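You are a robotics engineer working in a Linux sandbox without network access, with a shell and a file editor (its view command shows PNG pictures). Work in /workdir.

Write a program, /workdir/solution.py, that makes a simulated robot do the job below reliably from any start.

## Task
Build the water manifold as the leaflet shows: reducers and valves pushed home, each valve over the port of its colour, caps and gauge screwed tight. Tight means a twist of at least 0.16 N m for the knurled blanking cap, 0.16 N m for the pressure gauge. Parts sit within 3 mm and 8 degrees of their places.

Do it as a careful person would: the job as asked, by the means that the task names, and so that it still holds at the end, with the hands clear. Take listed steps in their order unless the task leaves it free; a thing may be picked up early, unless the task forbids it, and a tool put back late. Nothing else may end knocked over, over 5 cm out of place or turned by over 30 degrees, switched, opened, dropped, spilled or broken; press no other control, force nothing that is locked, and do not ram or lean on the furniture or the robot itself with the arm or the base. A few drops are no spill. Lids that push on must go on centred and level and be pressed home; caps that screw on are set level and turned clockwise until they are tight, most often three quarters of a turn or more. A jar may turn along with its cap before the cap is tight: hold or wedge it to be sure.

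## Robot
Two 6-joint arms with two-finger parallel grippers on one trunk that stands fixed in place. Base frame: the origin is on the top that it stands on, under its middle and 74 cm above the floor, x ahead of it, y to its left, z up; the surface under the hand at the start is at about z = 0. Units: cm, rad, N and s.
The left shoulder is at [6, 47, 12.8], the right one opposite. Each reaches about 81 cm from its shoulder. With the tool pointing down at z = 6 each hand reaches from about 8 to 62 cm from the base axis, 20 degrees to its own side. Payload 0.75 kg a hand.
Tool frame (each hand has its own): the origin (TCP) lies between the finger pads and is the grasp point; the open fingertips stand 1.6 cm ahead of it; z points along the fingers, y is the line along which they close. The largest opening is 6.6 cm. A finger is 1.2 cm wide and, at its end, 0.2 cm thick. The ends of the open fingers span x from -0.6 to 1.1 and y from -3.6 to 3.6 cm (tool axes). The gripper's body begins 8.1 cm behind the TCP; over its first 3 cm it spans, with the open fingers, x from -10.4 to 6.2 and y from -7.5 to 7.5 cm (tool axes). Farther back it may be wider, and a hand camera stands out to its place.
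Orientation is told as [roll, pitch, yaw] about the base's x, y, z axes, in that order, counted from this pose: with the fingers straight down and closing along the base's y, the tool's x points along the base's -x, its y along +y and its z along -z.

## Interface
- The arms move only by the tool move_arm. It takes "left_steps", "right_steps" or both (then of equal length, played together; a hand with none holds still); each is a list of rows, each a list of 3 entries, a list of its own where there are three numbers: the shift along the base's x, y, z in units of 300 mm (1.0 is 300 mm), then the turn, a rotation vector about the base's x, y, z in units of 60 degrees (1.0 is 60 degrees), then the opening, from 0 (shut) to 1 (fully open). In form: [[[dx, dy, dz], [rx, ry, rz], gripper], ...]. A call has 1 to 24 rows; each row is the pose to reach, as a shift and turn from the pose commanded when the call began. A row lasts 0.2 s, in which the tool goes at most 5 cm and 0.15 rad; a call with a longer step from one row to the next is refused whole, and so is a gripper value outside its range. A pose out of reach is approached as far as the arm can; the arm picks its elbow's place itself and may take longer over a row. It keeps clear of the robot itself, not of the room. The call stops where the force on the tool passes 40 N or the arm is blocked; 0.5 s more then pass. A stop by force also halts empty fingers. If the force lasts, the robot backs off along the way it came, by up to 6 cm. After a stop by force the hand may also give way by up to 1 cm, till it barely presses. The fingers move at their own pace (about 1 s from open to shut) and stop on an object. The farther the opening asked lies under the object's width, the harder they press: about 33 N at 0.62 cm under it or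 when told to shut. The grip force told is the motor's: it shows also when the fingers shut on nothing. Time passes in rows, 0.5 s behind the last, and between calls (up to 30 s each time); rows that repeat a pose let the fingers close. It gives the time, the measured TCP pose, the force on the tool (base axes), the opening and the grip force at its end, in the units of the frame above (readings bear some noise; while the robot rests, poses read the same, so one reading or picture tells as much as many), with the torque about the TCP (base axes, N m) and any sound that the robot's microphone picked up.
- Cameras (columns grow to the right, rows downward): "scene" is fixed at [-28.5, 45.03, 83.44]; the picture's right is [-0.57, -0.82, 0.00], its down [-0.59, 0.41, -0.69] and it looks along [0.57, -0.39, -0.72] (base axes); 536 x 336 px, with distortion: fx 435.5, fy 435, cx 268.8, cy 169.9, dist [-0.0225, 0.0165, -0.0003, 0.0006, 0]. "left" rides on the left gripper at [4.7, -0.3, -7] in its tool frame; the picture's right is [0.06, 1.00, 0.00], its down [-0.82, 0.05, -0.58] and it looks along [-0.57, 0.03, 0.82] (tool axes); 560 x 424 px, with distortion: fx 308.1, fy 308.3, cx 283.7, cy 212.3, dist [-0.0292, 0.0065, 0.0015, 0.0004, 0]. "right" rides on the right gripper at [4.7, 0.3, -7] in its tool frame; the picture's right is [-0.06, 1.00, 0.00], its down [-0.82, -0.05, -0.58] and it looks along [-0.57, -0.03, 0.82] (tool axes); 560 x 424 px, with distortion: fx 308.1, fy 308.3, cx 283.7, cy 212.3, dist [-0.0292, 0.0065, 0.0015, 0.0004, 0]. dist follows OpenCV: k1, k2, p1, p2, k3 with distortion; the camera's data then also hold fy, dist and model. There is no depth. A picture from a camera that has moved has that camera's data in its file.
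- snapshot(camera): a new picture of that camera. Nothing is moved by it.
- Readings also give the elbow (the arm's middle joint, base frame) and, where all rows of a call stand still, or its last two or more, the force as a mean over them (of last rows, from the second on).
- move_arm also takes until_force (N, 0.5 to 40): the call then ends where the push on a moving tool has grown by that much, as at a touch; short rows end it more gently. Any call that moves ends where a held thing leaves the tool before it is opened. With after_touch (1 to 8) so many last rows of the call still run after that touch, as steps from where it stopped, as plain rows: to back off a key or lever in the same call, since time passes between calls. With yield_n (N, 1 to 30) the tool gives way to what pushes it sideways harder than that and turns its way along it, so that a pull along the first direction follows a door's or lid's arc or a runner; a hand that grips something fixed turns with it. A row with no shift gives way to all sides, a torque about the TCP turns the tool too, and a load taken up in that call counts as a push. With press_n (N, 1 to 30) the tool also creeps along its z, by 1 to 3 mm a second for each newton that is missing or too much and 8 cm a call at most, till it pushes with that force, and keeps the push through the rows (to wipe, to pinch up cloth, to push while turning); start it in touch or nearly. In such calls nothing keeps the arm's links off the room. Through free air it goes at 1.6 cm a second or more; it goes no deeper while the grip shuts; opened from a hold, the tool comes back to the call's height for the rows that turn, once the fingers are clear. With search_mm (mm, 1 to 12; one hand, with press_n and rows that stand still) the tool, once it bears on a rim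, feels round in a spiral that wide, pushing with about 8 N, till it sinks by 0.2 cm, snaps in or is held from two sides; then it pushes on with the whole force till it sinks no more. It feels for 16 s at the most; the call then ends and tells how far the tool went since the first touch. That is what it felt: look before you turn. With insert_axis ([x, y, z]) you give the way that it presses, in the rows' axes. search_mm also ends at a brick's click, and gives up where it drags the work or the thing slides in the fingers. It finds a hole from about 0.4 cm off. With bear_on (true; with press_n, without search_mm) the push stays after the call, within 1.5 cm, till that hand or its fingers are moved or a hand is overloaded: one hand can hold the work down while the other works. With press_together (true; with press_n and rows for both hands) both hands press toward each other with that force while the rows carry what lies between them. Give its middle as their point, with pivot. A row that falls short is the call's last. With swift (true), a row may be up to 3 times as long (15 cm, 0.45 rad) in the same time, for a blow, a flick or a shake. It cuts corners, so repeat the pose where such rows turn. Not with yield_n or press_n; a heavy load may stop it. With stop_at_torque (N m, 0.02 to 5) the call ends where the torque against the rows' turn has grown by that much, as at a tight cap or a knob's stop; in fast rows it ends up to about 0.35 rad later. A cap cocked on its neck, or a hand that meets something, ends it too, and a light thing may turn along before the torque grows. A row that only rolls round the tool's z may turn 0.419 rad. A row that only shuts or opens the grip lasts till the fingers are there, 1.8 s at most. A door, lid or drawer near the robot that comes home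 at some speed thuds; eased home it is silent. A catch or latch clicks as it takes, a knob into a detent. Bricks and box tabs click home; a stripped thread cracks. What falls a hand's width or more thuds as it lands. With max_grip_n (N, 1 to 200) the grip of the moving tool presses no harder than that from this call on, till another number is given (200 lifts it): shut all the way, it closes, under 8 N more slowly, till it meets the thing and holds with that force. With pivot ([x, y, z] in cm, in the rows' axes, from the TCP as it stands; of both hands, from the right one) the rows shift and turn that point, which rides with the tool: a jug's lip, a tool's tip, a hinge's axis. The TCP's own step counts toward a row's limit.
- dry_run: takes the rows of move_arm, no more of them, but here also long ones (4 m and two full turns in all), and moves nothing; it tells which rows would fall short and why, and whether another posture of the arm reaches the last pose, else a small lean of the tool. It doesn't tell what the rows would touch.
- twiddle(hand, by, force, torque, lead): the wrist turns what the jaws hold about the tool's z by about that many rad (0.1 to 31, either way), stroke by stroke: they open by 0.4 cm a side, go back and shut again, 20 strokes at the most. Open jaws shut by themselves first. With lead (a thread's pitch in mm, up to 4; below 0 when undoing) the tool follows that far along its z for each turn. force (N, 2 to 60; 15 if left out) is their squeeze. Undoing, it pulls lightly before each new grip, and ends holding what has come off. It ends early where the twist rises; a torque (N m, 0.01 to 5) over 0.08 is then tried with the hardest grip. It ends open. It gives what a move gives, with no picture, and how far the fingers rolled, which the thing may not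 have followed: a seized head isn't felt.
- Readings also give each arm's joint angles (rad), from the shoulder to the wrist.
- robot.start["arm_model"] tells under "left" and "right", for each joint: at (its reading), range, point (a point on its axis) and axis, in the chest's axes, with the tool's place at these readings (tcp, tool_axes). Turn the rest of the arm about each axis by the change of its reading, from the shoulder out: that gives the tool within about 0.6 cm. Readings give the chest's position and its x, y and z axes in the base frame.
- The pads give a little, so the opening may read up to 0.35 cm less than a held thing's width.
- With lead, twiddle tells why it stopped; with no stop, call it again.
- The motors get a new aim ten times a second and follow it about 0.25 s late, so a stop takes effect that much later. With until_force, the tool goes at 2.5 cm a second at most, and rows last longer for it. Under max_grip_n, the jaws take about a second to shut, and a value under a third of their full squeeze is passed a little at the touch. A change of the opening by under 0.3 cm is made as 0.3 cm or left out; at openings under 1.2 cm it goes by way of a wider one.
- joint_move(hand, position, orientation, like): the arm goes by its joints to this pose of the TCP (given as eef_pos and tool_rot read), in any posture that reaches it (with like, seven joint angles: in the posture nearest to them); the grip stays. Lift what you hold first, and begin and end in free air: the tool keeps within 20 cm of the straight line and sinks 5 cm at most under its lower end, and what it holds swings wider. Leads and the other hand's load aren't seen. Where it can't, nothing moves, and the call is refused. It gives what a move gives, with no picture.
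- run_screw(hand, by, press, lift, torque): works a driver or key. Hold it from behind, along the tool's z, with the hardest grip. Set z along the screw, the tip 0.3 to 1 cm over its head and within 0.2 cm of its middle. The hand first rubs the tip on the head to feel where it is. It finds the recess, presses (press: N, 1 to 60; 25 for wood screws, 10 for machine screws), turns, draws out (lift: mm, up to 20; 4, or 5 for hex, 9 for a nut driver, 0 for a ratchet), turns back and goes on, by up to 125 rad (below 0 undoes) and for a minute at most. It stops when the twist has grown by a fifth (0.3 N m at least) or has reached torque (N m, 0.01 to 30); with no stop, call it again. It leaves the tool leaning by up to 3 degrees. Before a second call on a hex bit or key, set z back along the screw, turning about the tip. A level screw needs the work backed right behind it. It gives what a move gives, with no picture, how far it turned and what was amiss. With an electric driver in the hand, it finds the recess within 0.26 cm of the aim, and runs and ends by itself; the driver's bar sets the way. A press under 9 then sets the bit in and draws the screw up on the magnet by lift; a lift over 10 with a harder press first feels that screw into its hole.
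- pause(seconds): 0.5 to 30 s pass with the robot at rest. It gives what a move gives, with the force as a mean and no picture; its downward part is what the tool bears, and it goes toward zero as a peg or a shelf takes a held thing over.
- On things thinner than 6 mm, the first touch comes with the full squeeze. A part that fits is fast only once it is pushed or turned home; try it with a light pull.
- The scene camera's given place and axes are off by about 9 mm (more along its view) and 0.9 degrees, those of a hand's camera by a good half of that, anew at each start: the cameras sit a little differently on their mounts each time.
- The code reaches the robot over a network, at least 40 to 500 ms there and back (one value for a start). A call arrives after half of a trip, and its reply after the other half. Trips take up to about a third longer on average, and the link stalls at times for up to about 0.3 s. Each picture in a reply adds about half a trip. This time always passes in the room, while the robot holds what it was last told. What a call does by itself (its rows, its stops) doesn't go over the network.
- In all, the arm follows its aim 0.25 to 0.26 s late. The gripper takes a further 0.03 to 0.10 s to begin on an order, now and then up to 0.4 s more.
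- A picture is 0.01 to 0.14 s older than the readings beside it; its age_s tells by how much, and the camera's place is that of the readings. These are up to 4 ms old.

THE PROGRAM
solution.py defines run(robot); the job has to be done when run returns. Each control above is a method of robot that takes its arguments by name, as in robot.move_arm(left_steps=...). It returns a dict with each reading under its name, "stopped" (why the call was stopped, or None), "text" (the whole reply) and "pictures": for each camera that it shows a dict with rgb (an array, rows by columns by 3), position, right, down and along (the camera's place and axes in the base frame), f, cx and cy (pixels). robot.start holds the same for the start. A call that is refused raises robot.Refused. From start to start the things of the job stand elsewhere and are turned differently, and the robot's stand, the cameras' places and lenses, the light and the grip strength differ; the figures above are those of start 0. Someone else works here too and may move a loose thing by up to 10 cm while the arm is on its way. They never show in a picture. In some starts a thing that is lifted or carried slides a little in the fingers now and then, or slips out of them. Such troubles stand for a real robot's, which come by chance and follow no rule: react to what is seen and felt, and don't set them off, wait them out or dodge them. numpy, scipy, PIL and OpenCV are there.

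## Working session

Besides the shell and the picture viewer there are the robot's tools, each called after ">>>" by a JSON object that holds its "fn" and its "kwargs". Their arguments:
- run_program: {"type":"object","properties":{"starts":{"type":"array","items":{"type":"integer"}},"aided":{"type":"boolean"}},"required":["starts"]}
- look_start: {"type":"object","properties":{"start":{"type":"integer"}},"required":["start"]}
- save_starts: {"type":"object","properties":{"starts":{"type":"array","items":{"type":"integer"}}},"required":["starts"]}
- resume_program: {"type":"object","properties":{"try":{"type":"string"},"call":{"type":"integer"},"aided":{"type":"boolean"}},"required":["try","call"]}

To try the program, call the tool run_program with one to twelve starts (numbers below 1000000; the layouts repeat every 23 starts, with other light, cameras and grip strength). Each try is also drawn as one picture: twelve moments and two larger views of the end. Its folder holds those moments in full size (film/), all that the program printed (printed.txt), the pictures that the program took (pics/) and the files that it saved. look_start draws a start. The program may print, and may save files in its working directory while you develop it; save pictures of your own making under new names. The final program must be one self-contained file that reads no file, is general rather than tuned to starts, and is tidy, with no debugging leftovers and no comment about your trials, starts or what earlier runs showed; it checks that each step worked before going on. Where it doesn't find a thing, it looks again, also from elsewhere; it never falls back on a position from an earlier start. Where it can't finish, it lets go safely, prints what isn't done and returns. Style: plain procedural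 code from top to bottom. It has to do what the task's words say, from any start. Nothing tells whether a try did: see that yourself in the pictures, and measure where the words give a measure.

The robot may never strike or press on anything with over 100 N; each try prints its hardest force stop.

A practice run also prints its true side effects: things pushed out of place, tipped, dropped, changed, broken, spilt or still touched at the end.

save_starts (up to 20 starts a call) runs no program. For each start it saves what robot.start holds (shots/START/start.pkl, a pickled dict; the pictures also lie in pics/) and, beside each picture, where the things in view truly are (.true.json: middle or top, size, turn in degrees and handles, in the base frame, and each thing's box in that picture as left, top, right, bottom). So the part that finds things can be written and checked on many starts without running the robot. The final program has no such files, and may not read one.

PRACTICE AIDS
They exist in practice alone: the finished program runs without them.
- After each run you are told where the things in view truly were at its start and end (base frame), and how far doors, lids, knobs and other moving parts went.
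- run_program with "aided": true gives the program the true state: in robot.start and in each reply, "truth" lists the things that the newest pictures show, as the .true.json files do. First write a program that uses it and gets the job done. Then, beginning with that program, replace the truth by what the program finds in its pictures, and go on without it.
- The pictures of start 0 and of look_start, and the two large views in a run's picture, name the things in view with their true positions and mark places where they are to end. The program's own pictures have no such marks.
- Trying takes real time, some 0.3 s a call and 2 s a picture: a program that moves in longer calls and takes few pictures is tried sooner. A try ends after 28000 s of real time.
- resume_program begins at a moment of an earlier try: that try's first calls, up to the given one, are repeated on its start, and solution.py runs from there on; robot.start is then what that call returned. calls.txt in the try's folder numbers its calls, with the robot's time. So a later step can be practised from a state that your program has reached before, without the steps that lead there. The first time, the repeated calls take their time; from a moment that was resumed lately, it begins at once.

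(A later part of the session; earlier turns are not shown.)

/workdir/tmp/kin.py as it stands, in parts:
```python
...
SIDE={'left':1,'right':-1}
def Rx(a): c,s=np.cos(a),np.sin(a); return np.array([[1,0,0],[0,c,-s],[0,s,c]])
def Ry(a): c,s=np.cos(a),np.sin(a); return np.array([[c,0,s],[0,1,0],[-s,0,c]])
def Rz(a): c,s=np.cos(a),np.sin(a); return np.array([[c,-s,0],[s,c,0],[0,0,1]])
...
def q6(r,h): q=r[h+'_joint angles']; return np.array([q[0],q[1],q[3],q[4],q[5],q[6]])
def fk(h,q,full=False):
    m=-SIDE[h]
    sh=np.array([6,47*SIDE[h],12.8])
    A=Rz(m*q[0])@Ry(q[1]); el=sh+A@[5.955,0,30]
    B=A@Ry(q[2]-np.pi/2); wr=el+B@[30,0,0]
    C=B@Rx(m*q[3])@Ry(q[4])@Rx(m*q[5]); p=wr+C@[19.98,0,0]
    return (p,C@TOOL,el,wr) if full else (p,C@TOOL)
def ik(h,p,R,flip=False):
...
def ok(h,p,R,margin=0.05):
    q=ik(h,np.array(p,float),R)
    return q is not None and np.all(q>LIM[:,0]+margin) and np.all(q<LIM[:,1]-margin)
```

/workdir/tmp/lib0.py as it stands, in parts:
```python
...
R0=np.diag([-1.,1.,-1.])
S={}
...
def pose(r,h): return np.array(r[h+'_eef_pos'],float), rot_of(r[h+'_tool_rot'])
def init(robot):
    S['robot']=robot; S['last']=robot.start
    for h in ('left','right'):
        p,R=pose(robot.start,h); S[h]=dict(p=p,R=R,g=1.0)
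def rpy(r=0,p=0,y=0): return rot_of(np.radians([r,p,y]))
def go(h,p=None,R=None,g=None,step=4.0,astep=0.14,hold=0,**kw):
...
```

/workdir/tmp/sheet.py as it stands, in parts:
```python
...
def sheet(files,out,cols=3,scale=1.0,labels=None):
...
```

View /workdir/tmp/a.png

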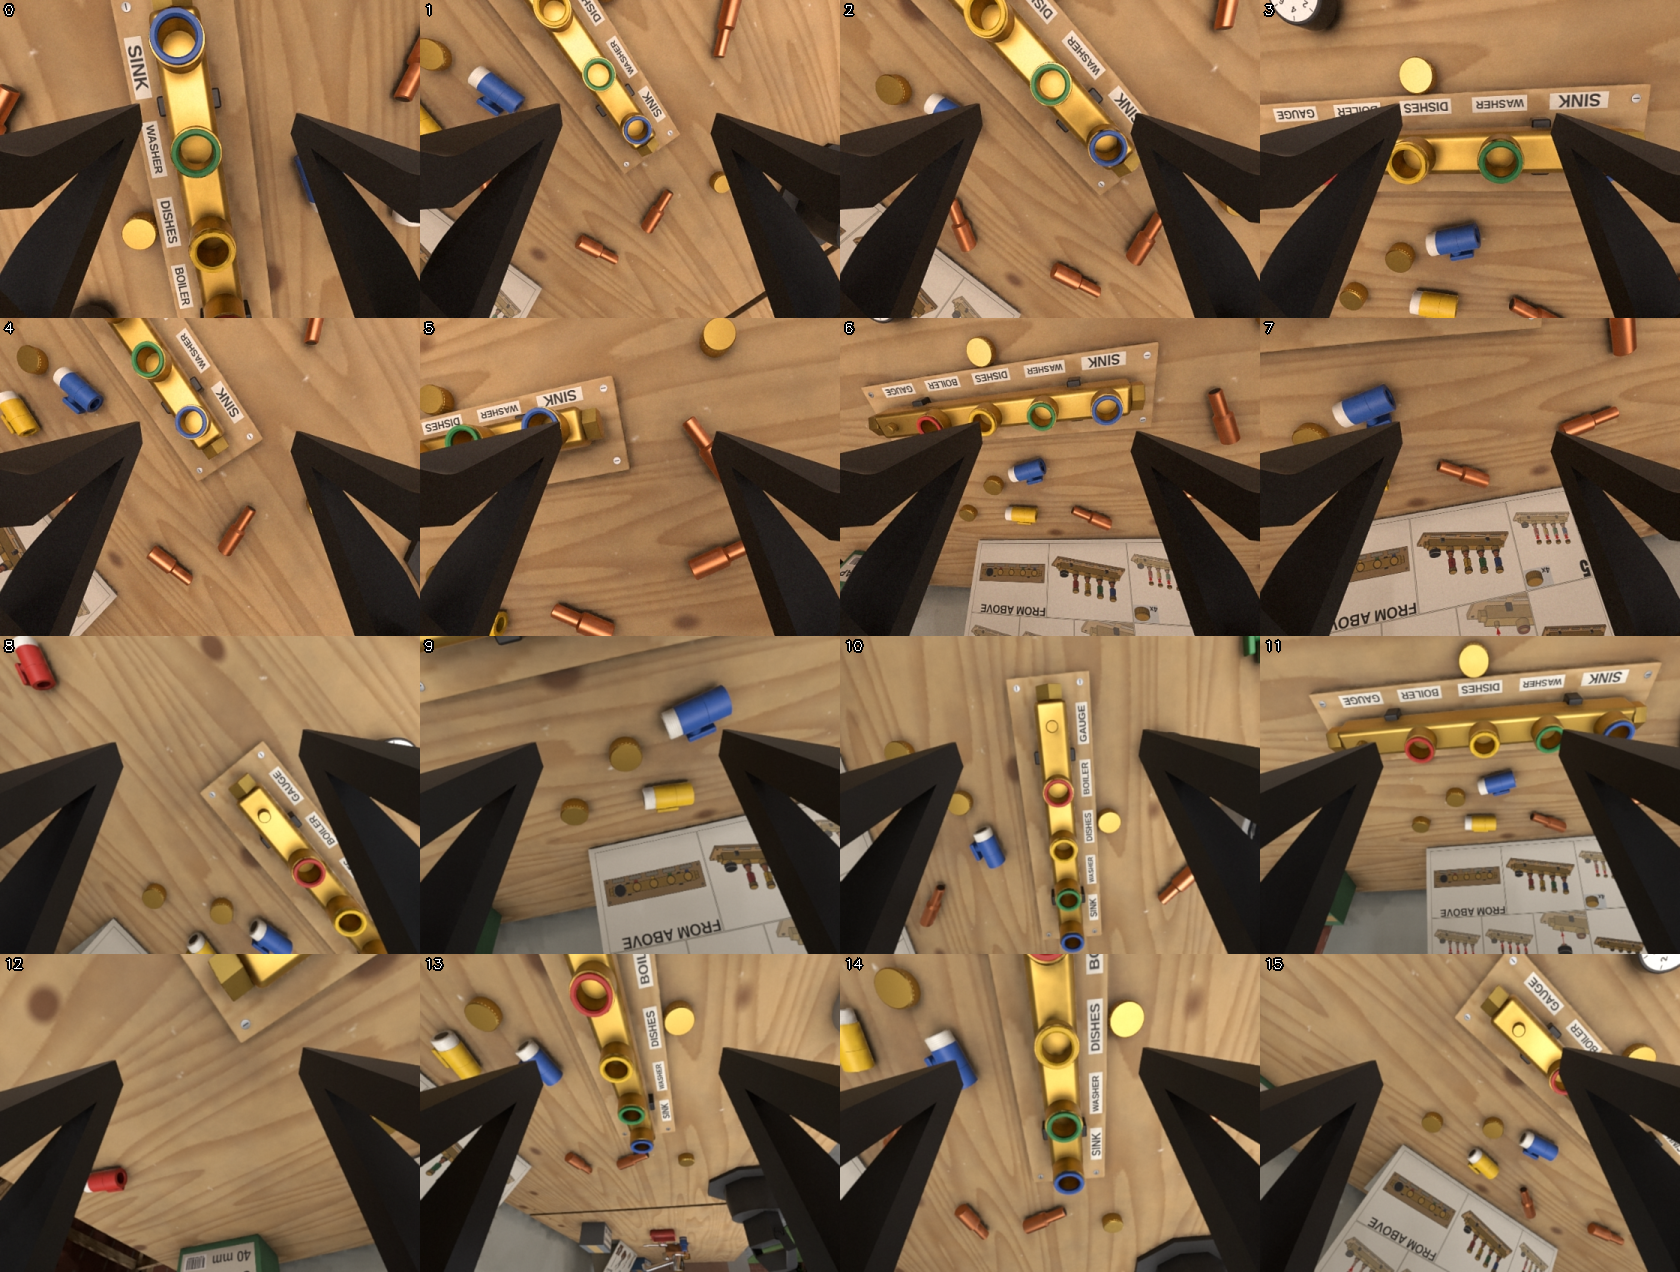

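```bash
cd /workdir/tmp; cat > ba.py <<'E'
import sys,pickle,cv2,numpy as np
from scipy.spatial.transform import Rotation as Rot
from scipy.optimize import least_squares
from scipy.sparse import lil_matrix
def Kd(c): return np.array([[c['f'],0,c['cx']],[0,c['fy'],c['cy']],[0,0,1]]),np.array(c['dist'],float)
def camR(c):
    M=np.c_[c['right'],c['down'],c['along']]; u,_,v=np.linalg.svd(M); return u@v
def proj(c,X,p=None,R=None):
    p=c['position'] if p is None else p; R=camR(c) if R is None else R
    x=(X-p)@R; z=np.maximum(x[...,2],1e-3); a,b=x[...,0]/z,x[...,1]/z; k1,k2,p1,p2,k3=c['dist']; r=np.minimum(a*a+b*b,4); g=1+k1*r+k2*r*r
    return np.stack([c['f']*(a*g+2*p1*a*b+p2*(r+2*a*a))+c['cx'],c['fy']*(b*g+p1*(r+2*b*b)+2*p2*a*b)+c['cy']],-1)
def norm(c,uv): K,d=Kd(c); return cv2.undistortPoints(np.array(uv,float).reshape(-1,1,2),K,d).reshape(-1,2)
def ortho(c,z=0,box=(0,56,-45,45),res=0.07,p=None,R=None):
    xs=np.arange(box[0],box[1],res); ys=np.arange(box[2],box[3],res)
    X=np.stack(np.broadcast_arrays(xs[:,None],ys[None,:],z),-1).astype(float)
    uv=proj(c,X,p,R).astype(np.float32)
    return cv2.remap(c['rgb'],uv[...,0],uv[...,1],cv2.INTER_CUBIC),uv,X
def run(L):
    sift=cv2.SIFT_create(3000,contrastThreshold=0.008,edgeThreshold=12); F=[]
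    for e in L:
        c=e['pic']; im,uv,X=ortho(c)
        g=cv2.cvtColor(im,cv2.COLOR_RGB2GRAY)
        dark=cv2.dilate((cv2.blur(c['rgb'].max(2),(9,9))<55).astype(np.uint8),np.ones((15,15))); dark[:6]=1;dark[-6:]=1;dark[:,:6]=1;dark[:,-6:]=1
        m=cv2.remap(1-dark,uv[...,0],uv[...,1],cv2.INTER_NEAREST)*(np.linalg.norm(X-c['position'],axis=2)<48)
        k,d=sift.detectAndCompute(cv2.GaussianBlur(g,(0,0),1.0),(m*255).astype(np.uint8))
        pt=np.array([q.pt for q in k]); 
        U=np.c_[[cv2.remap(uv[...,i],pt[None,:,0].astype(np.float32),pt[None,:,1].astype(np.float32),cv2.INTER_LINEAR)[0] for i in (0,1)]].T
        F.append((pt,d,U,np.array([q.angle for q in k])))
    bf=cv2.BFMatcher(); M=[]
    for i in range(len(L)):
        for j in range(i):
            m=[a for a,b in bf.knnMatch(F[i][1],F[j][1],k=2) if a.distance<0.8*b.distance and np.linalg.norm(F[i][0][a.queryIdx]-F[j][0][a.trainIdx])<110 and abs((F[i][3][a.queryIdx]-F[j][3][a.trainIdx]+180)%360-180)<25]
            if len(m)<14: continue
            a=np.array([q.queryIdx for q in m]); b=np.array([q.trainIdx for q in m])
            H,inl=cv2.findHomography(F[i][0][a],F[j][0][b],cv2.RANSAC,12.0)
            if H is None or inl.sum()<12: continue
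            inl=inl[:,0]>0
            M+= [(i,j,*norm(L[i]['pic'],F[i][2][x])[0],*norm(L[j]['pic'],F[j][2][y])[0]) for x,y in list(zip(a[inl],b[inl]))[:120]]
    return np.array(M)
if __name__=='__main__':
    L=pickle.load(open(sys.argv[1],'rb')); M=run(L); np.save(sys.argv[1]+'.m.npy',M); print(len(M),np.bincount(M[:,:2].astype(int).ravel()))
E
time python3 ba.py ../runs/005_start0/log.pkl; python3 ba.py ../runs/005_start23/log.pkl
```

```text
47047 [2887  659 2961 2489 1332 2156 2519 2111 2330 2988 2025 1512 2538  450
 1372 2391 2334 2302 3377 1403 2523  903 1978 2014 2071  973 1418  726
 2146 1401 2995 2198 1026 3532 1592 2113  721  863 2177 1978 1979 2395
 2480 1732  755 2328 2571 2370]
60577 [3417  620 3701 2882 1307 2378 2696 2966 2762 3633 2185 1836 2780  493
 1442 2748 2809 2728 4138 1747 2810 1006 2287 2464 2205 1590 1934 1104
 2380 2326 4006 2796 1572 4163 3058 2516  966 2423 3319 3106 2935 3106
 3526 2343 1599 3214 3580 3552]
real	0m49.947s
user	1m9.620s
sys	0m2.497s
```

```bash
cd /workdir/tmp; cat > ba2.py <<'E'
from ba import *
import json
def solve(path):
    L=pickle.load(open(path,'rb')); M=np.load(path+'.m.npy'); n=len(L)
    P0=np.array([e['pic']['position'] for e in L]); R0=np.array([camR(e['pic']) for e in L])
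    def poses(x): x=x.reshape(n,6); return P0+x[:,:3],Rot.from_rotvec(x[:,3:]).as_matrix()@R0
    def hit(P,R,i,u):
        d=np.einsum('nij,nj->ni',R[i],np.c_[u,np.ones(len(u))]); t=-P[i,2]/d[:,2]; return P[i]+t[:,None]*d,t*np.linalg.norm(d,axis=1)
    def res(x,M):
        P,R=poses(x); i=M[:,0].astype(int); j=M[:,1].astype(int)
        A,ta=hit(P,R,i,M[:,2:4]); B,tb=hit(P,R,j,M[:,4:6])
        return np.r_[((A-B)[:,:2]/np.hypot(ta,tb)[:,None]*308).ravel(),(x.reshape(n,6)*[.1,.1,.1,1,1,1]).ravel()]
    x=np.zeros(6*n)
    P,R=poses(x); A,_=hit(P,R,M[:,0].astype(int),M[:,2:4])
    keep=~((A[:,0]>19)&(A[:,0]<39)&(A[:,1]>-25)&(A[:,1]<27))&(A[:,0]<53)
    M=M[keep]; i=M[:,0].astype(int); j=M[:,1].astype(int); m=len(M)
    for it in range(40):
        r=res(x,M); s=max(0.5,12*0.8**it)
        e=np.linalg.norm(r[:2*m].reshape(m,2),axis=1); w=np.r_[np.repeat(1/(1+(e/s)**2),2),np.ones(6*n)]
        J=np.zeros((len(r),6*n),np.float32)
        for k in range(6*n):
            if it%8==0 or 'J0' not in locals(): pass
        if it%10==0:
            J0=np.zeros((len(r),6*n))
            for k in range(6*n):
                d=x.copy(); d[k]+=1e-5; J0[:,k]=(res(d,M)-r)/1e-5
        x-=np.linalg.solve((J0*w[:,None]).T@J0,J0.T@(w*r))
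    print('n',m,'median px',np.median(e),'inl per image',np.bincount(np.r_[i,j][np.r_[e,e]<1].astype(int),minlength=n))
    return L,*poses(x)
def mosaic(L,P,R,z=0,box=(0,56,-45,45),res=0.07):
    acc=0;W=0
    for e,p,r in zip(L,P,R):
        c=e['pic']; im,uv,X=ortho(c,z,box,res,p,r)
        dark=cv2.dilate((cv2.blur(c['rgb'].max(2),(9,9))<55).astype(np.uint8),np.ones((15,15))); dark[:3]=1;dark[-3:]=1;dark[:,:3]=1;dark[:,-3:]=1
        m=cv2.remap(1-dark,uv[...,0],uv[...,1],cv2.INTER_NEAREST)*((X-p)@r[:,2]>1)
        w=m*(25/np.linalg.norm(X-p,axis=2))**3; acc=acc+im*w[...,None]; W=W+w
    return (acc/(W[...,None]+1e-9)).astype(np.uint8)
if __name__=='__main__':
    L,P,R=solve(sys.argv[1]); pickle.dump((P,R),open(sys.argv[1]+'.pose','wb'))
    cv2.imwrite('a.png',mosaic(L,P,R,1.6)[:,:,::-1])
E
time python3 ba2.py ../runs/005_start23/log.pkl; python3 ba2.py ../runs/005_start0/log.pkl
```

```text
n 12292 median px 0.937473444980268 inl per image [158 164  24 208 285 298 267 135 295 215 138 140 180 122 178 265 188 229
 221 162 226 350 101 119 506 368 357 241 407 413 267 330 560 274 178 443
 330 345 347 290 152 460 247 176 241 442 412 340]
n 10911 median px 0.8079756577256785 inl per image [108 152  98 217 196 357 299 111 290 213 132 167 253  81 141 215  96 235
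 172 139 246 260 120  96 452 374 335 212 447 368 356 331 480 370 140 415
 315 319 336 172 202 548 181 203 204 486 393 335]
real	0m20.401s
user	0m23.861s
sys	0m1.510s
```

View /workdir/tmp/a.png

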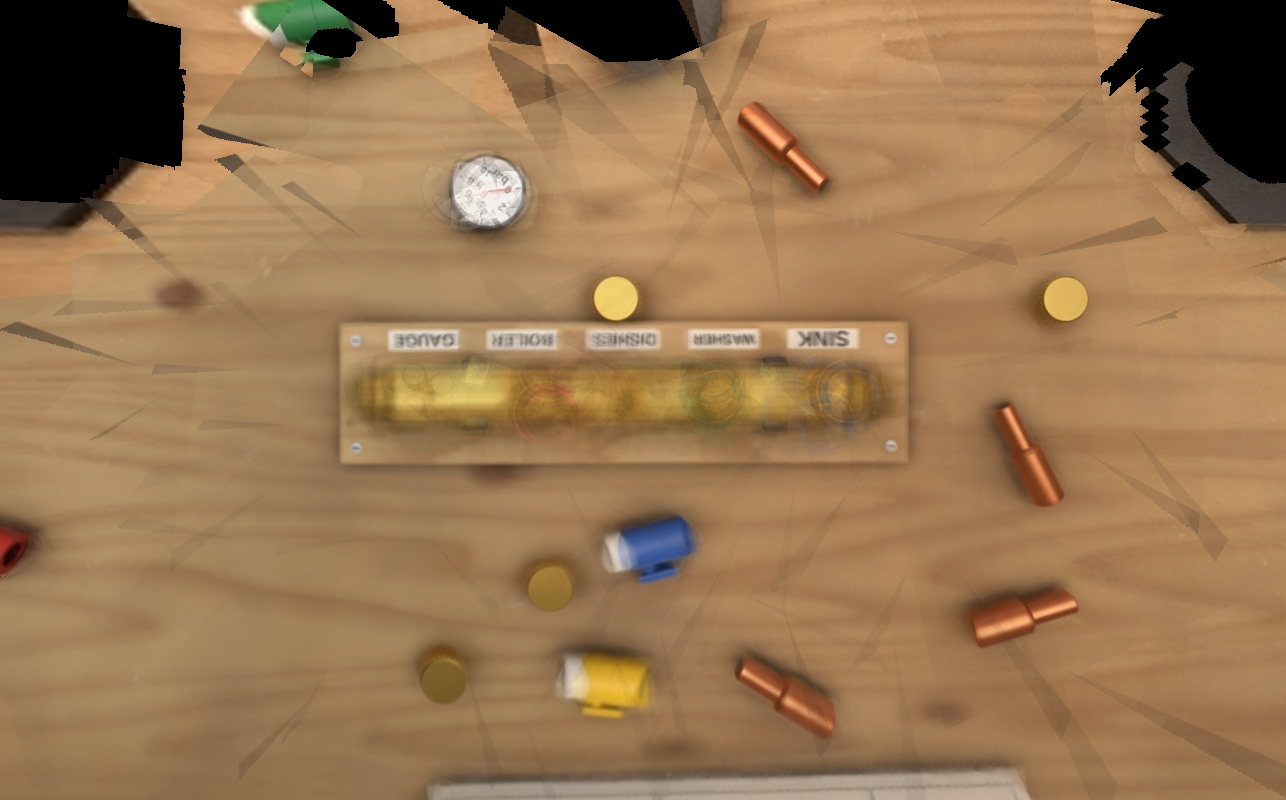

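```bash
cd /workdir/tmp; cat > ba3.py <<'E'
from ba2 import *
from kin import *
from lib0 import pose
np.set_printoptions(suppress=True,linewidth=200,precision=2)
for run in ('005_start0','005_start23'):
    path=f'../runs/{run}/log.pkl'; L=pickle.load(open(path,'rb')); P,R=pickle.load(open(path+'.pose','rb'))
    T=np.array([[21.3,-1.5],[21.5,30],[41.7,-6.2],[48.2,-13.7]])
    for it in range(2):
        C=[]
        for t in T:
            im=mosaic(L,P,R,1.6,(t[0]-3.5,t[0]+3.5,t[1]-3.5,t[1]+3.5),0.04).astype(float)
            f=im[...,2]/im.sum(2); best=None
            k=np.zeros((101,101)); yy,xx=np.mgrid[-50:51,-50:51]; rr=np.hypot(xx,yy)*.04; 
            g=np.linalg.norm([cv2.Sobel(cv2.GaussianBlur(im,(0,0),1.5),-1,*d) for d in((0,1),(1,0))],axis=(0,3))
            s=cv2.filter2D(g,-1,np.exp(-((rr-1.55)/.08)**2))[50:-50,50:-50]; i,j=np.unravel_index(s.argmax(),s.shape); C.append(t-3.5+(np.array([i,j])+50)*.04)
        C=np.array(C); A,_=cv2.estimateAffinePartial2D(C,T,method=cv2.LMEDS); sc=np.hypot(A[0,0],A[1,0]); Q=Rz(np.arctan2(A[1,0],A[0,0]))
        P=sc*P@Q.T+[A[0,2],A[1,2],0]; R=Q@R
    print(run,(C-T).ravel()); pickle.dump((P,R),open(path+'.pose2','wb'))
    for h in SIDE:
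        I=[i for i,e in enumerate(L) if e['h']==h]
        E=[]
        for i in I:
            c=L[i]['pic']; tp,tR=pose(L[i]['r'],h); dR=R[i]@camR(c).T
            tcp=P[i]+dR@(tp-c['position'])
            E.append(np.r_[tcp-tp,np.degrees(Rot.from_matrix(dR).as_rotvec()),np.degrees(tR.T@Rot.from_matrix(dR).as_rotvec())])
        E=np.array(E); print(h,'tcp err, rot err(base), rot err(tool): mean',E.mean(0),'sd',E.std(0))
        if run=='005_start0': print(E[:8])
        def res(x,mode):
            out=[]
            for i in I:
                c=L[i]['pic']; tp,tR=pose(L[i]['r'],h); q=ik(h,tp,tR); p,Q,el,wr=fk(h,q,True)
                qp=ik(h,*pose(L[i-1]['r'],h)) if i>0 else q
                dq=x[:6].copy()
                if mode>=1: dq[1]+=x[12]*(np.hypot(*(wr-[6,47*SIDE[h],0])[:2])-45)/45; dq[2]+=x[13]*(np.hypot(*(wr-el)[:2])-28)/28
                if mode>=2: dq+=x[14:20]*np.sign(q-qp)
                if mode>=3:
                    A=Rz(-SIDE[h]*q[0])@Ry(q[1]+q[2]-np.pi/2); B=A@Rx(-SIDE[h]*q[3]); lev=np.cross(Q[:,2],[0,0,-1.]); dq[3]+=x[20]*lev@A[:,0]*-SIDE[h]; dq[4]+=x[21]*lev@B[:,1]
                p,Q=fk(h,q+dq)
                cp=p+Q@(np.array([4.7,-.27*SIDE[h],-7])+x[6:9]); cR=Q@Rot.from_rotvec(x[9:12]).as_matrix()@tR.T@camR(c)
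                out+=[cp-P[i],Rot.from_matrix(cR@R[i].T).as_rotvec()*25]
            return np.r_[np.concatenate(out),x*.01]
        for mode in (0,1,2,3):
            s=least_squares(res,np.zeros(22),args=(mode,),loss='soft_l1',f_scale=.2); r=s.fun[:-22].reshape(-1,6)
            print(mode,'dq',np.degrees(s.x[:6]),'mount',s.x[6:9],np.degrees(s.x[9:12]),'ex',np.degrees(s.x[12:]),'rms cm',r[:,:3].std(0),'deg',np.degrees(r[:,3:].std(0)/25))
E
python3 ba3.py
```

```text
005_start0 [ 0.02 -0.02  0.02  0.02  0.02  0.02 -0.02 -0.02]
left tcp err, rot err(base), rot err(tool): mean [-0.14  0.35  0.63 -1.09  4.14 -1.16  1.32  2.57  1.68] sd [0.32 0.24 0.31 1.37 0.67 0.53 2.64 1.79 0.96]
[[-0.4   0.57  0.18  0.15  5.41 -0.63  4.56 -0.99  2.81]
 [-0.16  0.37  0.38 -0.48  5.32 -0.72 -3.31  3.48  2.44]
 [-0.52  0.47  0.46 -0.16  4.57 -0.56  4.26  0.5   1.7 ]
 [ 0.15  0.61  0.97 -1.94  3.87 -2.64 -2.72  3.44  2.54]
 [-0.1   0.47  0.57 -0.68  4.22 -1.06 -0.46  4.22  1.17]
 [-0.48  0.12  0.58 -1.12  4.   -1.59  3.55  2.12  1.64]
 [ 0.17  0.56  0.79 -1.28  3.72 -1.37 -1.82  3.7   0.56]
 [-0.76  0.58  0.07  0.96  3.55 -0.82  2.77  2.45  0.74]]
0 dq [-2.1  -0.22  0.28  4.16  1.48 -0.88] mount [-0.04 -0.   -0.58] [-0.41 -0.17  2.83] ex [0. 0. 0. 0. 0. 0. 0. 0. 0. 0.] rms cm [0.12 0.12 0.07] deg [0.29 0.25 0.09]
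1 dq [-2.09 -0.23  0.19  4.16  1.48 -0.89] mount [-0.05 -0.   -0.57] [-0.41 -0.17  2.8 ] ex [0.06 1.84 0.   0.   0.   0.   0.   0.   0.   0.  ] rms cm [0.12 0.12 0.06] deg [0.29 0.25 0.09]
2 dq [-2.09 -0.24  0.16  4.16  1.48 -0.92] mount [-0.05 -0.01 -0.57] [-0.42 -0.16  2.78] ex [-0.03  2.07  0.    0.05  0.02 -0.03  0.01 -0.    0.    0.  ] rms cm [0.12 0.11 0.06] deg [0.29 0.25 0.09]
3 dq [-2.09 -0.23  0.22  4.16  1.5  -0.92] mount [-0.05 -0.01 -0.58] [-0.4  -0.19  2.78] ex [-0.01  1.33  0.    0.05  0.03 -0.1   0.02 -0.   -0.62  0.15] rms cm [0.13 0.11 0.06] deg [0.31 0.18 0.1 ]
right tcp err, rot err(base), rot err(tool): mean [ 0.64  0.19 -0.86 -0.32 -0.72  0.15  0.24 -0.69 -0.14] sd [0.37 0.59 0.25 0.34 0.24 0.18 0.27 0.41 0.22]
[[ 0.52  0.45 -1.08 -0.15 -0.67  0.04  0.57 -0.29  0.24]
 [ 0.64 -0.98 -0.62 -0.82 -0.99  0.12 -0.44 -1.21  0.05]
 [ 0.58 -0.5  -1.17 -0.87 -0.76  0.17 -0.05 -1.08 -0.43]
 [ 1.1   0.1  -0.57 -0.33 -0.96  0.12  0.19 -0.97 -0.26]
 [ 1.01  0.01 -0.95 -0.28 -0.97  0.24  0.44 -0.95 -0.03]
 [ 0.2   1.04 -0.74 -0.11 -0.36  0.18  0.36  0.   -0.21]
 [-0.05  0.61 -0.99  0.05 -0.43 -0.21  0.34 -0.07  0.34]
 [ 1.01 -0.39 -0.75 -0.25 -1.15  0.42 -0.06 -1.24 -0.15]]
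0 dq [ 0.16  0.13 -0.25 -0.71  0.25  1.74] mount [-0.91 -0.04  0.86] [-0.21 -0.44 -1.66] ex [0. 0. 0. 0. 0. 0. 0. 0. 0. 0.] rms cm [0.06 0.06 0.08] deg [0.09 0.09 0.07]
1 dq [ 0.16  0.13 -0.22 -0.71  0.25  1.73] mount [-0.91 -0.04  0.85] [-0.22 -0.45 -1.66] ex [-0.16 -0.77  0.    0.    0.    0.    0.    0.    0.    0.  ] rms cm [0.06 0.06 0.07] deg [0.09 0.09 0.07]
2 dq [ 0.16  0.1  -0.22 -0.71  0.22  1.75] mount [-0.91 -0.04  0.83] [-0.21 -0.45 -1.69] ex [-0.43 -0.07 -0.02  0.05  0.01 -0.02  0.01 -0.01  0.    0.  ] rms cm [0.06 0.06 0.07] deg [0.09 0.09 0.06]
3 dq [ 0.16  0.1  -0.22 -0.7   0.2   1.76] mount [-0.91 -0.04  0.83] [-0.21 -0.46 -1.69] ex [-0.44  0.06 -0.03  0.05  0.01 -0.02 -0.   -0.01  0.   -0.09] rms cm [0.06 0.06 0.07] deg [0.08 0.09 0.06]
005_start23 [ 0.1  -0.02  0.02  0.06 -0.06 -0.02  0.18 -0.1 ]
left tcp err, rot err(base), rot err(tool): mean [-0.07  0.7   0.23 -0.8   3.71 -0.67  0.85  2.66  1.07] sd [0.56 0.32 0.3  1.73 1.71 0.57 2.8  1.77 1.1 ]
0 dq [-2.03 -0.12  0.08  4.17  1.58 -5.83] mount [-0.19  0.04 -0.15] [-0.51 -0.22 -2.72] ex [0. 0. 0. 0. 0. 0. 0. 0. 0. 0.] rms cm [0.79 0.33 0.09] deg [1.13 1.75 0.11]
1 dq [-2.03 -0.12  0.04  4.16  1.58 -5.82] mount [-0.19  0.04 -0.15] [-0.52 -0.22 -2.71] ex [0.07 0.72 0.   0.   0.   0.   0.   0.   0.   0.  ] rms cm [0.79 0.33 0.08] deg [1.13 1.75 0.11]
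2 dq [-2.04 -0.1  -0.01  4.17  1.61 -5.86] mount [-0.19  0.04 -0.14] [-0.54 -0.23 -2.75] ex [ 0.06  0.98  0.01  0.09  0.1  -0.02  0.04 -0.04  0.    0.  ] rms cm [0.79 0.32 0.08] deg [1.1  1.75 0.11]
3 dq [-2.04 -0.09  0.04  4.17  1.61 -5.91] mount [-0.18  0.04 -0.15] [-0.54 -0.24 -2.79] ex [ 0.09  0.24  0.01  0.09  0.1  -0.09  0.05 -0.04 -0.59  0.16] rms cm [0.8  0.32 0.08] deg [1.1  1.72 0.12]
right tcp err, rot err(base), rot err(tool): mean [-0.2  -0.12  0.35 -0.29 -0.33  0.51  0.02 -0.1  -0.49] sd [0.15 0.4  0.11 0.23 0.32 0.19 0.27 0.52 0.21]
0 dq [ 0.17  0.17 -0.33 -0.81  0.38  0.07] mount [ 0.6   0.04 -0.29] [-0.51  0.13 -0.33] ex [0. 0. 0. 0. 0. 0. 0. 0. 0. 0.] rms cm [0.05 0.06 0.05] deg [0.09 0.08 0.07]
1 dq [ 0.17  0.17 -0.29 -0.81  0.38  0.06] mount [ 0.6   0.04 -0.29] [-0.52  0.13 -0.33] ex [-0.23 -0.73  0.    0.    0.    0.    0.    0.    0.    0.  ] rms cm [0.05 0.06 0.04] deg [0.09 0.08 0.07]
2 dq [ 0.17  0.15 -0.29 -0.81  0.35  0.06] mount [ 0.6   0.04 -0.31] [-0.52  0.13 -0.34] ex [-0.36 -0.31 -0.02  0.03  0.01 -0.01 -0.01 -0.01  0.    0.  ] rms cm [0.05 0.06 0.04] deg [0.09 0.08 0.07]
3 dq [ 0.17  0.15 -0.31 -0.79  0.36  0.06] mount [ 0.61  0.04 -0.3 ] [-0.52  0.13 -0.33] ex [-0.36 -0.21 -0.02  0.03  0.01  0.01 -0.01 -0.01  0.14 -0.03] rms cm [0.05 0.06 0.04] deg [0.09 0.09 0.07]
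```

```bash
cd /workdir/tmp
cat > fr.py <<'E'
from kin import *
from lib0 import *
np.set_printoptions(suppress=True,linewidth=200,precision=2)
for run in ('005_start0','005_start23'):
    L=pickle.load(open(f'../runs/{run}/log.pkl','rb'))
    for h in SIDE:
        I=[i for i,e in enumerate(L) if e['h']==h][1:]
        E=[];D=[]
        for i in I:
            p,R=L[i]['cmd']; pp,Rp=L[i-1]['cmd']
            qc=ik(h,p,R); rv=Rot.from_matrix(R@Rp.T).as_rotvec()
            qb=ik(h,p-.2*(p-pp),Rot.from_rotvec(-.2*rv).as_matrix()@R)
            E.append(np.degrees(q6(L[i]['r'],h)-qc)); D.append(np.degrees(qc-qb))
        E=np.array(E);D=np.array(D)
        print(run,h)
        for j in range(6):
            a=E[D[:,j]>.7,j]; b=E[D[:,j]<-.7,j]
            print('  j',j,'moving+ %.2f±%.2f  moving- %.2f±%.2f'%(a.mean(),a.std(),b.mean(),b.std()),len(a),len(b))
E
python3 fr.py 2>/dev/null
```

```text
005_start0 left
  j 0 moving+ 0.10±0.35  moving- 0.28±0.35 11 9
  j 1 moving+ -0.47±0.33  moving- 0.90±0.50 11 10
  j 2 moving+ -0.39±0.37  moving- 0.87±0.37 10 10
  j 3 moving+ -0.63±0.47  moving- -0.17±0.81 9 11
  j 4 moving+ -0.13±0.40  moving- 0.65±0.39 11 9
  j 5 moving+ 0.19±0.44  moving- 0.22±0.42 10 10
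005_start0 right
  j 0 moving+ -0.32±0.44  moving- -0.04±0.38 11 9
  j 1 moving+ -0.69±0.71  moving- 0.29±0.39 11 8
  j 2 moving+ -0.50±0.69  moving- 0.39±0.98 9 12
  j 3 moving+ -0.12±0.94  moving- 0.55±0.89 8 12
  j 4 moving+ 0.21±0.85  moving- 0.83±0.75 9 11
  j 5 moving+ 0.09±0.68  moving- -0.06±0.62 7 15
005_start23 left
  j 0 moving+ 0.05±0.36  moving- 0.26±0.37 11 9
  j 1 moving+ -0.68±0.31  moving- 0.88±0.61 11 10
  j 2 moving+ -0.24±0.33  moving- 1.33±0.56 10 10
  j 3 moving+ -0.49±0.62  moving- -0.04±0.77 9 11
  j 4 moving+ -0.33±0.52  moving- 0.56±0.48 11 9
  j 5 moving+ 0.24±0.43  moving- 0.05±0.34 10 10
005_start23 right
  j 0 moving+ -0.25±0.48  moving- -0.05±0.45 11 9
  j 1 moving+ -0.70±0.72  moving- 0.25±0.26 11 8
  j 2 moving+ -0.57±0.66  moving- 0.37±1.04 9 12
  j 3 moving+ -0.11±0.94  moving- 0.49±0.80 8 12
  j 4 moving+ 0.29±0.88  moving- 1.00±0.74 9 11
  j 5 moving+ -0.00±0.68  moving- -0.06±0.69 7 15
```

```bash
cd /workdir; cat tmp/kin.py tmp/lib0.py > solution.py; cat >> solution.py <<'E'
np.set_printoptions(suppress=True,linewidth=200,precision=2)
def run(robot):
    init(robot); out=open('out.txt','w')
    def rp(h,tag):
        r=S['last']; p,R=pose(r,h)
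        print(tag,'t',r['clock'],'cmd',S[h]['p'],'err',p-S[h]['p'],'dq',np.degrees(q6(r,h)-ik(h,S[h]['p'],S[h]['R'])),'F',r[h+'_contact_force'],file=out)
    go('right',[30,-35,24],rpy(0,0,0))
    h='left'; P=np.array([28,8,14.]); R=rpy(0,0,0)
    go(h,P,R); rp(h,'arr')
    for i in range(2): go(h,P,R,hold=3); rp(h,'hold')
    S['last']=robot.pause(seconds=5); rp(h,'pause')
    for ax in (0,2):
        for d in [.2,.4,.6,.8,1,1.2,1.4,1.2,1,.8,.6,.4,.2,0,-.2,-.4,-.2,0]:
            go(h,P+np.eye(3)[ax]*d,R); rp(h,'xyz'[ax])
    q0=ik(h,P,R)
    for rep_ in range(3):
        go(h,P+np.random.default_rng(rep_).normal(size=3)*2,R); go(h,P,R); rp(h,'pre')
        rows=[]
        for k in range(20):
            a=np.radians(2.0)*(1-k/18 if k<18 else 0)*(1 if k//2%2 else -1)
            p,Q=fk(h,q0+a*np.array([.5,1,-1,1,1,1]))
            rows.append([list((p-P)/30),list(Rot.from_matrix(Q@R.T).as_rotvec()/np.radians(60)),1])
        rows[-1]=[[0,0,0],[0,0,0],1]
        S['last']=robot.move_arm(left_steps=rows); rp(h,'dith')
E
```

```text
(no output)
```

>>> {"fn": "run_program", "kwargs": {"starts": [0]}}

```text
start 0: the program ran to its end; ended at 70 s after 50 calls; force stops 0; side effects: none; picture: runs/006_start0/film.png
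truly, at the start (base frame, cm): copper reducer middle [10.8, 10.4, 1.1], turned 46.0 degrees; blue valve middle [39.3, 0.8, 1.2], turned 13.0 degrees; knurled blanking cap middle [21.3, -1.5, 0.8], turned 160.0 degrees; copper reducer middle [32.4, 27.4, 1.1], turned -153.0 degrees; green valve middle [2.4, -22.9, 1.2], turned 8.0 degrees; knurled blanking cap middle [21.5, 30.0, 0.8], turned -108.0 degrees; copper reducer middle [49.5, 10.2, 1.1], turned -122.0 degrees; yellow valve middle [48.8, -2.5, 1.2], turned -7.0 degrees; knurled blanking cap middle [41.7, -6.2, 0.8], turned -88.0 degrees; copper reducer middle [44.0, 27.2, 1.1], turned 107.0 degrees; red valve middle [39.0, -46.9, 1.2], turned -20.0 degrees; knurled blanking cap middle [48.2, -13.7, 0.8], turned 163.0 degrees; pressure gauge middle [14.2, -10.6, 1.6], turned -129.0 degrees; leaflet middle [65.9, 6.6, 13.3], turned -89.0 degrees
truly, at the end (base frame, cm): copper reducer middle [10.8, 10.4, 1.1], turned 46.0 degrees; blue valve middle [39.3, 0.8, 1.2], turned 13.0 degrees; knurled blanking cap middle [21.3, -1.5, 0.8], turned 160.0 degrees; copper reducer middle [32.4, 27.4, 1.1], turned -153.0 degrees; green valve middle [2.4, -22.9, 1.2], turned 8.0 degrees; knurled blanking cap middle [21.5, 30.0, 0.8], turned -108.0 degrees; copper reducer middle [49.5, 10.2, 1.1], turned -122.0 degrees; knurled blanking cap middle [41.7, -6.2, 0.8], turned -88.0 degrees; copper reducer middle [44.0, 27.2, 1.1], turned 107.0 degrees; red valve middle [39.0, -46.9, 1.2], turned -20.0 degrees; pressure gauge middle [14.2, -10.6, 1.6], turned -129.0 degrees; leaflet middle [65.9, 6.6, 13.3], turned -89.0 degrees; sink trap carton middle [68.0, -46.0, 5.0], turned -97.0 degrees
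```

```bash
cd /workdir; cat runs/006_start0/out.txt
```

```text
arr t 4.9 cmd [28.  8. 14.] err [-0.25  0.46  0.17] dq [ 0.1  -0.58  0.68 -0.4   0.62  0.05] F [-6.6, 11.8, -1.5]
hold t 6.4 cmd [28.  8. 14.] err [-0.14  0.35  0.19] dq [ 0.1  -0.47  0.33 -0.4   0.5   0.1 ] F [-4.6, 6.8, -0.2]
hold t 8.0 cmd [28.  8. 14.] err [-0.13  0.32  0.19] dq [ 0.1  -0.47  0.33 -0.4   0.5   0.1 ] F [-3.8, 7.3, 0.1]
pause t 13.7 cmd [28.  8. 14.] err [-0.1   0.27  0.16] dq [ 0.1  -0.41  0.28 -0.4   0.5   0.1 ] F [-2.8, 5.6, 0.1]
x t 14.7 cmd [28.2  8.  14. ] err [-0.25  0.31  0.07] dq [ 0.27 -0.49  0.57 -0.4   0.35  0.33] F [-5.7, 12.1, -1.8]
x t 15.7 cmd [28.4  8.  14. ] err [-0.25  0.4  -0.03] dq [ 0.26 -0.46  0.87 -0.52  0.25  0.38] F [-6.3, 11.8, -1.5]
x t 16.7 cmd [28.6  8.  14. ] err [-0.29  0.36 -0.04] dq [ 0.31 -0.6   0.94 -0.52  0.14  0.48] F [-6.5, 11.9, -3.5]
x t 17.6 cmd [28.8  8.  14. ] err [-0.25  0.21  0.  ] dq [ 0.3  -0.39  0.67 -0.52  0.04  0.53] F [-7.5, 12.2, -3.3]
x t 18.6 cmd [29.  8. 14.] err [-0.29  0.29 -0.06] dq [ 0.35 -0.48  0.97 -0.52 -0.07  0.52] F [-8.2, 13.3, -3.5]
x t 19.6 cmd [29.2  8.  14. ] err [-0.31  0.22 -0.01] dq [ 0.45 -0.45  0.77 -0.52 -0.12  0.56] F [-8.5, 11.9, -3.8]
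x t 20.6 cmd [29.4  8.  14. ] err [-0.33  0.24 -0.08] dq [ 0.38 -0.6   0.96 -0.52 -0.11  0.55] F [-7.3, 10.7, -2.0]
x t 21.5 cmd [29.2  8.  14. ] err [-0.13  0.23 -0.07] dq [ 0.16 -0.28  0.65 -0.52 -0.    0.33] F [-3.5, 5.7, -0.5]
x t 22.5 cmd [29.  8. 14.] err [ 0.08  0.23 -0.08] dq [-0.05 -0.08  0.34 -0.52  0.1   0.12] F [1.9, -2.0, 3.5]
x t 23.5 cmd [28.8  8.  14. ] err [ 0.15  0.18 -0.1 ] dq [-0.1   0.12  0.04 -0.52  0.1   0.13] F [1.9, -3.0, 2.4]
x t 24.5 cmd [28.6  8.  14. ] err [ 0.16  0.1  -0.13] dq [-0.03  0.32 -0.15 -0.52  0.2   0.08] F [4.4, -8.4, 3.9]
x t 25.4 cmd [28.4  8.  14. ] err [ 0.09  0.1  -0.35] dq [ 0.09  0.52 -0.05 -0.52  0.25  0.15] F [7.2, -9.9, 2.8]
x t 26.4 cmd [28.2  8.  14. ] err [ 0.18  0.06 -0.42] dq [-0.07  0.71 -0.23 -0.52  0.35  0.15] F [6.8, -11.8, 2.2]
x t 27.3 cmd [28.  8. 14.] err [ 0.16  0.18 -0.69] dq [-0.07  0.79  0.05 -0.52  0.16  0.05] F [9.4, -15.6, 0.8]
x t 28.3 cmd [27.8  8.  14. ] err [ 0.16  0.11 -0.73] dq [-0.01  0.98 -0.13 -0.52  0.26  0.11] F [9.0, -15.2, 1.4]
x t 29.3 cmd [27.6  8.  14. ] err [ 0.13  0.11 -0.82] dq [-0.    1.11 -0.02 -0.52  0.24  0.17] F [9.3, -16.2, 1.5]
x t 30.3 cmd [27.8  8.  14. ] err [-0.09  0.11 -0.81] dq [ 0.22  0.92  0.27 -0.52  0.03  0.4 ] F [5.9, -11.3, 0.3]
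x t 31.2 cmd [28.  8. 14.] err [-0.29  0.11 -0.8 ] dq [ 0.45  0.62  0.56 -0.52 -0.07  0.5 ] F [1.9, -4.4, -1.6]
z t 32.3 cmd [28.   8.  14.2] err [-0.23  0.19 -0.92] dq [ 0.33  0.69  0.73 -0.52 -0.13  0.45] F [-1.2, 3.7, -6.7]
z t 33.2 cmd [28.   8.  14.4] err [-0.24  0.25 -1.06] dq [ 0.33  0.76  0.9  -0.52 -0.2   0.45] F [-1.5, 2.3, -7.5]
z t 34.3 cmd [28.   8.  14.6] err [-0.22  0.19 -1.07] dq [ 0.33  0.82  0.9  -0.52 -0.21  0.45] F [-1.8, 2.0, -7.1]
z t 35.4 cmd [28.   8.  14.8] err [-0.23  0.21 -1.22] dq [ 0.33  0.88  1.08 -0.52 -0.51  0.45] F [-1.1, 0.1, -6.3]
z t 36.4 cmd [28.  8. 15.] err [-0.23  0.25 -1.25] dq [ 0.33  0.83  1.09 -0.52 -0.46  0.45] F [-0.3, 1.4, -7.8]
z t 37.3 cmd [28.   8.  15.2] err [-0.2   0.19 -1.13] dq [ 0.33  0.89  0.82 -0.52 -0.19  0.45] F [-0.8, 1.1, -6.1]
z t 38.3 cmd [28.   8.  15.4] err [-0.22  0.2  -1.22] dq [ 0.33  0.94  1.   -0.52 -0.26  0.45] F [-0.3, 0.8, -6.5]
z t 39.3 cmd [28.   8.  15.2] err [-0.22  0.19 -0.98] dq [ 0.33  0.89  0.59 -0.52  0.1   0.45] F [3.6, -6.1, -2.0]
z t 40.3 cmd [28.  8. 15.] err [-0.14  0.11 -0.76] dq [ 0.33  0.71  0.29 -0.52  0.17  0.45] F [4.0, -6.6, 0.4]
z t 41.3 cmd [28.   8.  14.8] err [-0.09 -0.01 -0.57] dq [ 0.33  0.65 -0.01 -0.52  0.12  0.45] F [5.9, -12.5, 2.8]
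z t 42.2 cmd [28.   8.  14.6] err [-0.08 -0.04 -0.38] dq [ 0.33  0.59 -0.19 -0.52  0.25  0.45] F [6.7, -11.8, 3.5]
z t 43.3 cmd [28.   8.  14.4] err [-0.07 -0.06 -0.25] dq [ 0.33  0.53 -0.3  -0.52  0.32  0.45] F [5.4, -10.4, 3.5]
z t 44.2 cmd [28.   8.  14.2] err [-0.05 -0.07 -0.19] dq [ 0.33  0.46 -0.36 -0.52  0.38  0.45] F [4.7, -10.1, 3.8]
z t 45.2 cmd [28.  8. 14.] err [-0.07  0.01 -0.23] dq [ 0.33  0.39 -0.07 -0.52  0.22  0.45] F [5.6, -9.8, 3.4]
z t 46.2 cmd [28.   8.  13.8] err [-0.07 -0.01 -0.19] dq [ 0.33  0.32 -0.   -0.52  0.17  0.45] F [3.7, -9.2, 3.6]
z t 47.2 cmd [28.   8.  13.6] err [-0.07 -0.02 -0.09] dq [ 0.33  0.24 -0.11 -0.52  0.23  0.45] F [4.3, -7.5, 3.5]
z t 48.2 cmd [28.   8.  13.8] err [-0.07 -0.01 -0.3 ] dq [ 0.33  0.26  0.17 -0.52 -0.12  0.45] F [1.8, -3.9, 1.2]
z t 49.2 cmd [28.  8. 14.] err [-0.08  0.01 -0.51] dq [ 0.33  0.33  0.45 -0.52 -0.35  0.45] F [2.1, -3.9, -1.2]
pre t 51.3 cmd [28.  8. 14.] err [ 0.03  0.04 -0.19] dq [ 0.22  0.33 -0.13 -0.57  0.22  0.33] F [4.7, -8.4, 3.3]
dith t 56.1 cmd [28.  8. 14.] err [-0.14  0.17 -0.36] dq [ 0.33  0.33  0.33 -0.69  0.22  0.22] F [2.8, -5.2, 1.2]
pre t 58.1 cmd [28.  8. 14.] err [-0.27  0.34 -0.04] dq [ 0.45 -0.47  0.73 -0.69  0.22  0.1 ] F [-6.6, 12.4, -2.5]
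dith t 62.9 cmd [28.  8. 14.] err [-0.11  0.25 -0.45] dq [ 0.33  0.22  0.56 -0.69  0.05  0.1 ] F [-1.3, 2.7, -2.2]
pre t 64.9 cmd [28.  8. 14.] err [-0.08 -0.13 -0.7 ] dq [ 0.45  1.02 -0.13 -0.69 -0.07  0.22] F [8.0, -14.8, 0.5]
dith t 69.7 cmd [28.  8. 14.] err [-0.13  0.22 -0.45] dq [ 0.33  0.39  0.33 -0.8   0.33  0.33] F [0.2, -1.0, -0.9]
```

```bash
cd /workdir
cat tmp/kin.py tmp/lib0.py > solution.py; cat >> solution.py <<'E'
LOG=[]
def snap(h,tag=''):
    r=S['robot'].snapshot(camera=h)
    LOG.append(dict(h=h,tag=tag,pic=r['pictures'][h],truth=r.get('truth'),r={k:v for k,v in S['last'].items() if k not in('pictures',)}))
def view(h,target,yaw,tilt,dist,tag):
    R=Rz(np.radians(yaw))@rpy(0,-tilt,0)
    p=np.array(target)-R@(np.array([4.7,0,-7])+dist*np.array([-.4,0,.92]))
    if not ok(h,p,R,0.1): print('no',tag,p); return
    up=S[h]['p'].copy(); up[2]=max(up[2],15); go(h,up); go(h,[p[0],p[1],max(p[2],15)],R); go(h,p,R,hold=2); snap(h,tag)
def run(robot):
    init(robot)
    go('right',[30,-35,24],rpy(0,0,0))
    h='left'
    view(h,[28.2,13,6],0,40,14,'port side')
    view(h,[39.3,.8,1.3],-60,10,14,'valve')
    view(h,[39.3,.8,1.3],-90,35,17,'valve')
    view(h,[39.3,.8,1.3],-130,20,16,'valve')
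    view(h,[14.2,-10.6,1.3],-90,45,19,'gauge')
    view(h,[28.2,-15,5],-70,40,19,'stud')
    view(h,[21.5,30,1],-70,35,16,'cap')
    view(h,[32.4,27.4,1],-70,0,13,'red')
    go(h,[28,20,24],rpy(0,0,0))
    go('right',[30,-10,22],rpy(0,0,0))
    view(h,[30,-10,30],-90,55,30,'gripper')
    go('right',[30,-10,22],rpy(0,0,90)); snap(h,'gripper')
    go('right',[30,-10,22],rpy(0,0,-90),g=0.3,hold=4); snap(h,'gripper')
    go('right',[30,-10,22],rpy(0,0,0),g=0,hold=4); snap(h,'gripper'); snap('right','shut')
    go(h,[28,30,24],rpy(0,0,0))
    h='right'; go(h,g=1)
    view(h,[39.3,.8,1.3],80,30,17,'valve')
    view(h,[28.2,-15,5],10,45,14,'stud')
    view(h,[14.2,-10.6,1.3],80,50,19,'gauge')
    pickle.dump(LOG,open('log.pkl','wb'))
E
```

```text
(no output)
```

>>> {"fn": "run_program", "kwargs": {"starts": [0], "aided": true}}

```text
start 0: the program ran to its end; ended at 98 s after 61 calls; force stops 0; side effects: none; picture: runs/007_start0/film.png
truly, at the start (base frame, cm): copper reducer middle [10.8, 10.4, 1.1], turned 46.0 degrees; blue valve middle [39.3, 0.8, 1.2], turned 13.0 degrees; knurled blanking cap middle [21.3, -1.5, 0.8], turned 160.0 degrees; copper reducer middle [32.4, 27.4, 1.1], turned -153.0 degrees; green valve middle [2.4, -22.9, 1.2], turned 8.0 degrees; knurled blanking cap middle [21.5, 30.0, 0.8], turned -108.0 degrees; copper reducer middle [49.5, 10.2, 1.1], turned -122.0 degrees; yellow valve middle [48.8, -2.5, 1.2], turned -7.0 degrees; knurled blanking cap middle [41.7, -6.2, 0.8], turned -88.0 degrees; copper reducer middle [44.0, 27.2, 1.1], turned 107.0 degrees; red valve middle [39.0, -46.9, 1.2], turned -20.0 degrees; knurled blanking cap middle [48.2, -13.7, 0.8], turned 163.0 degrees; pressure gauge middle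 [14.2, -10.6, 1.6], turned -129.0 degrees; leaflet middle [65.9, 6.6, 13.3], turned -89.0 degrees
truly, at the end (base frame, cm): copper reducer middle [10.8, 10.4, 1.1], turned 46.0 degrees; blue valve middle [39.3, 0.8, 1.2], turned 13.0 degrees; knurled blanking cap middle [21.3, -1.5, 0.8], turned 160.0 degrees; copper reducer middle [32.4, 27.4, 1.1], turned -153.0 degrees; green valve middle [2.4, -22.9, 1.2], turned 8.0 degrees; knurled blanking cap middle [21.5, 30.0, 0.8], turned -108.0 degrees; copper reducer middle [49.5, 10.2, 1.1], turned -122.0 degrees; yellow valve middle [48.8, -2.5, 1.2], turned -7.0 degrees; knurled blanking cap middle [41.7, -6.2, 0.8], turned -88.0 degrees; copper reducer middle [44.0, 27.2, 1.1], turned 107.0 degrees; red valve middle [39.0, -46.9, 1.2], turned -20.0 degrees; knurled blanking cap middle [48.2, -13.7, 0.8], turned 163.0 degrees; pressure gauge middle [14.2, -10.6, 1.6], turned -129.0 degrees
```

```bash
cd /workdir/tmp; python3 -c "
import pickle,cv2; from sheet import sheet
L=pickle.load(open('../runs/007_start0/log.pkl','rb'))
sheet([e['pic']['rgb'][::-1,::-1,::-1] for e in L],'a.png',4,0.9,[str(i)+e['tag'] for i,e in enumerate(L)])
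"
```

```text
(no output)
```

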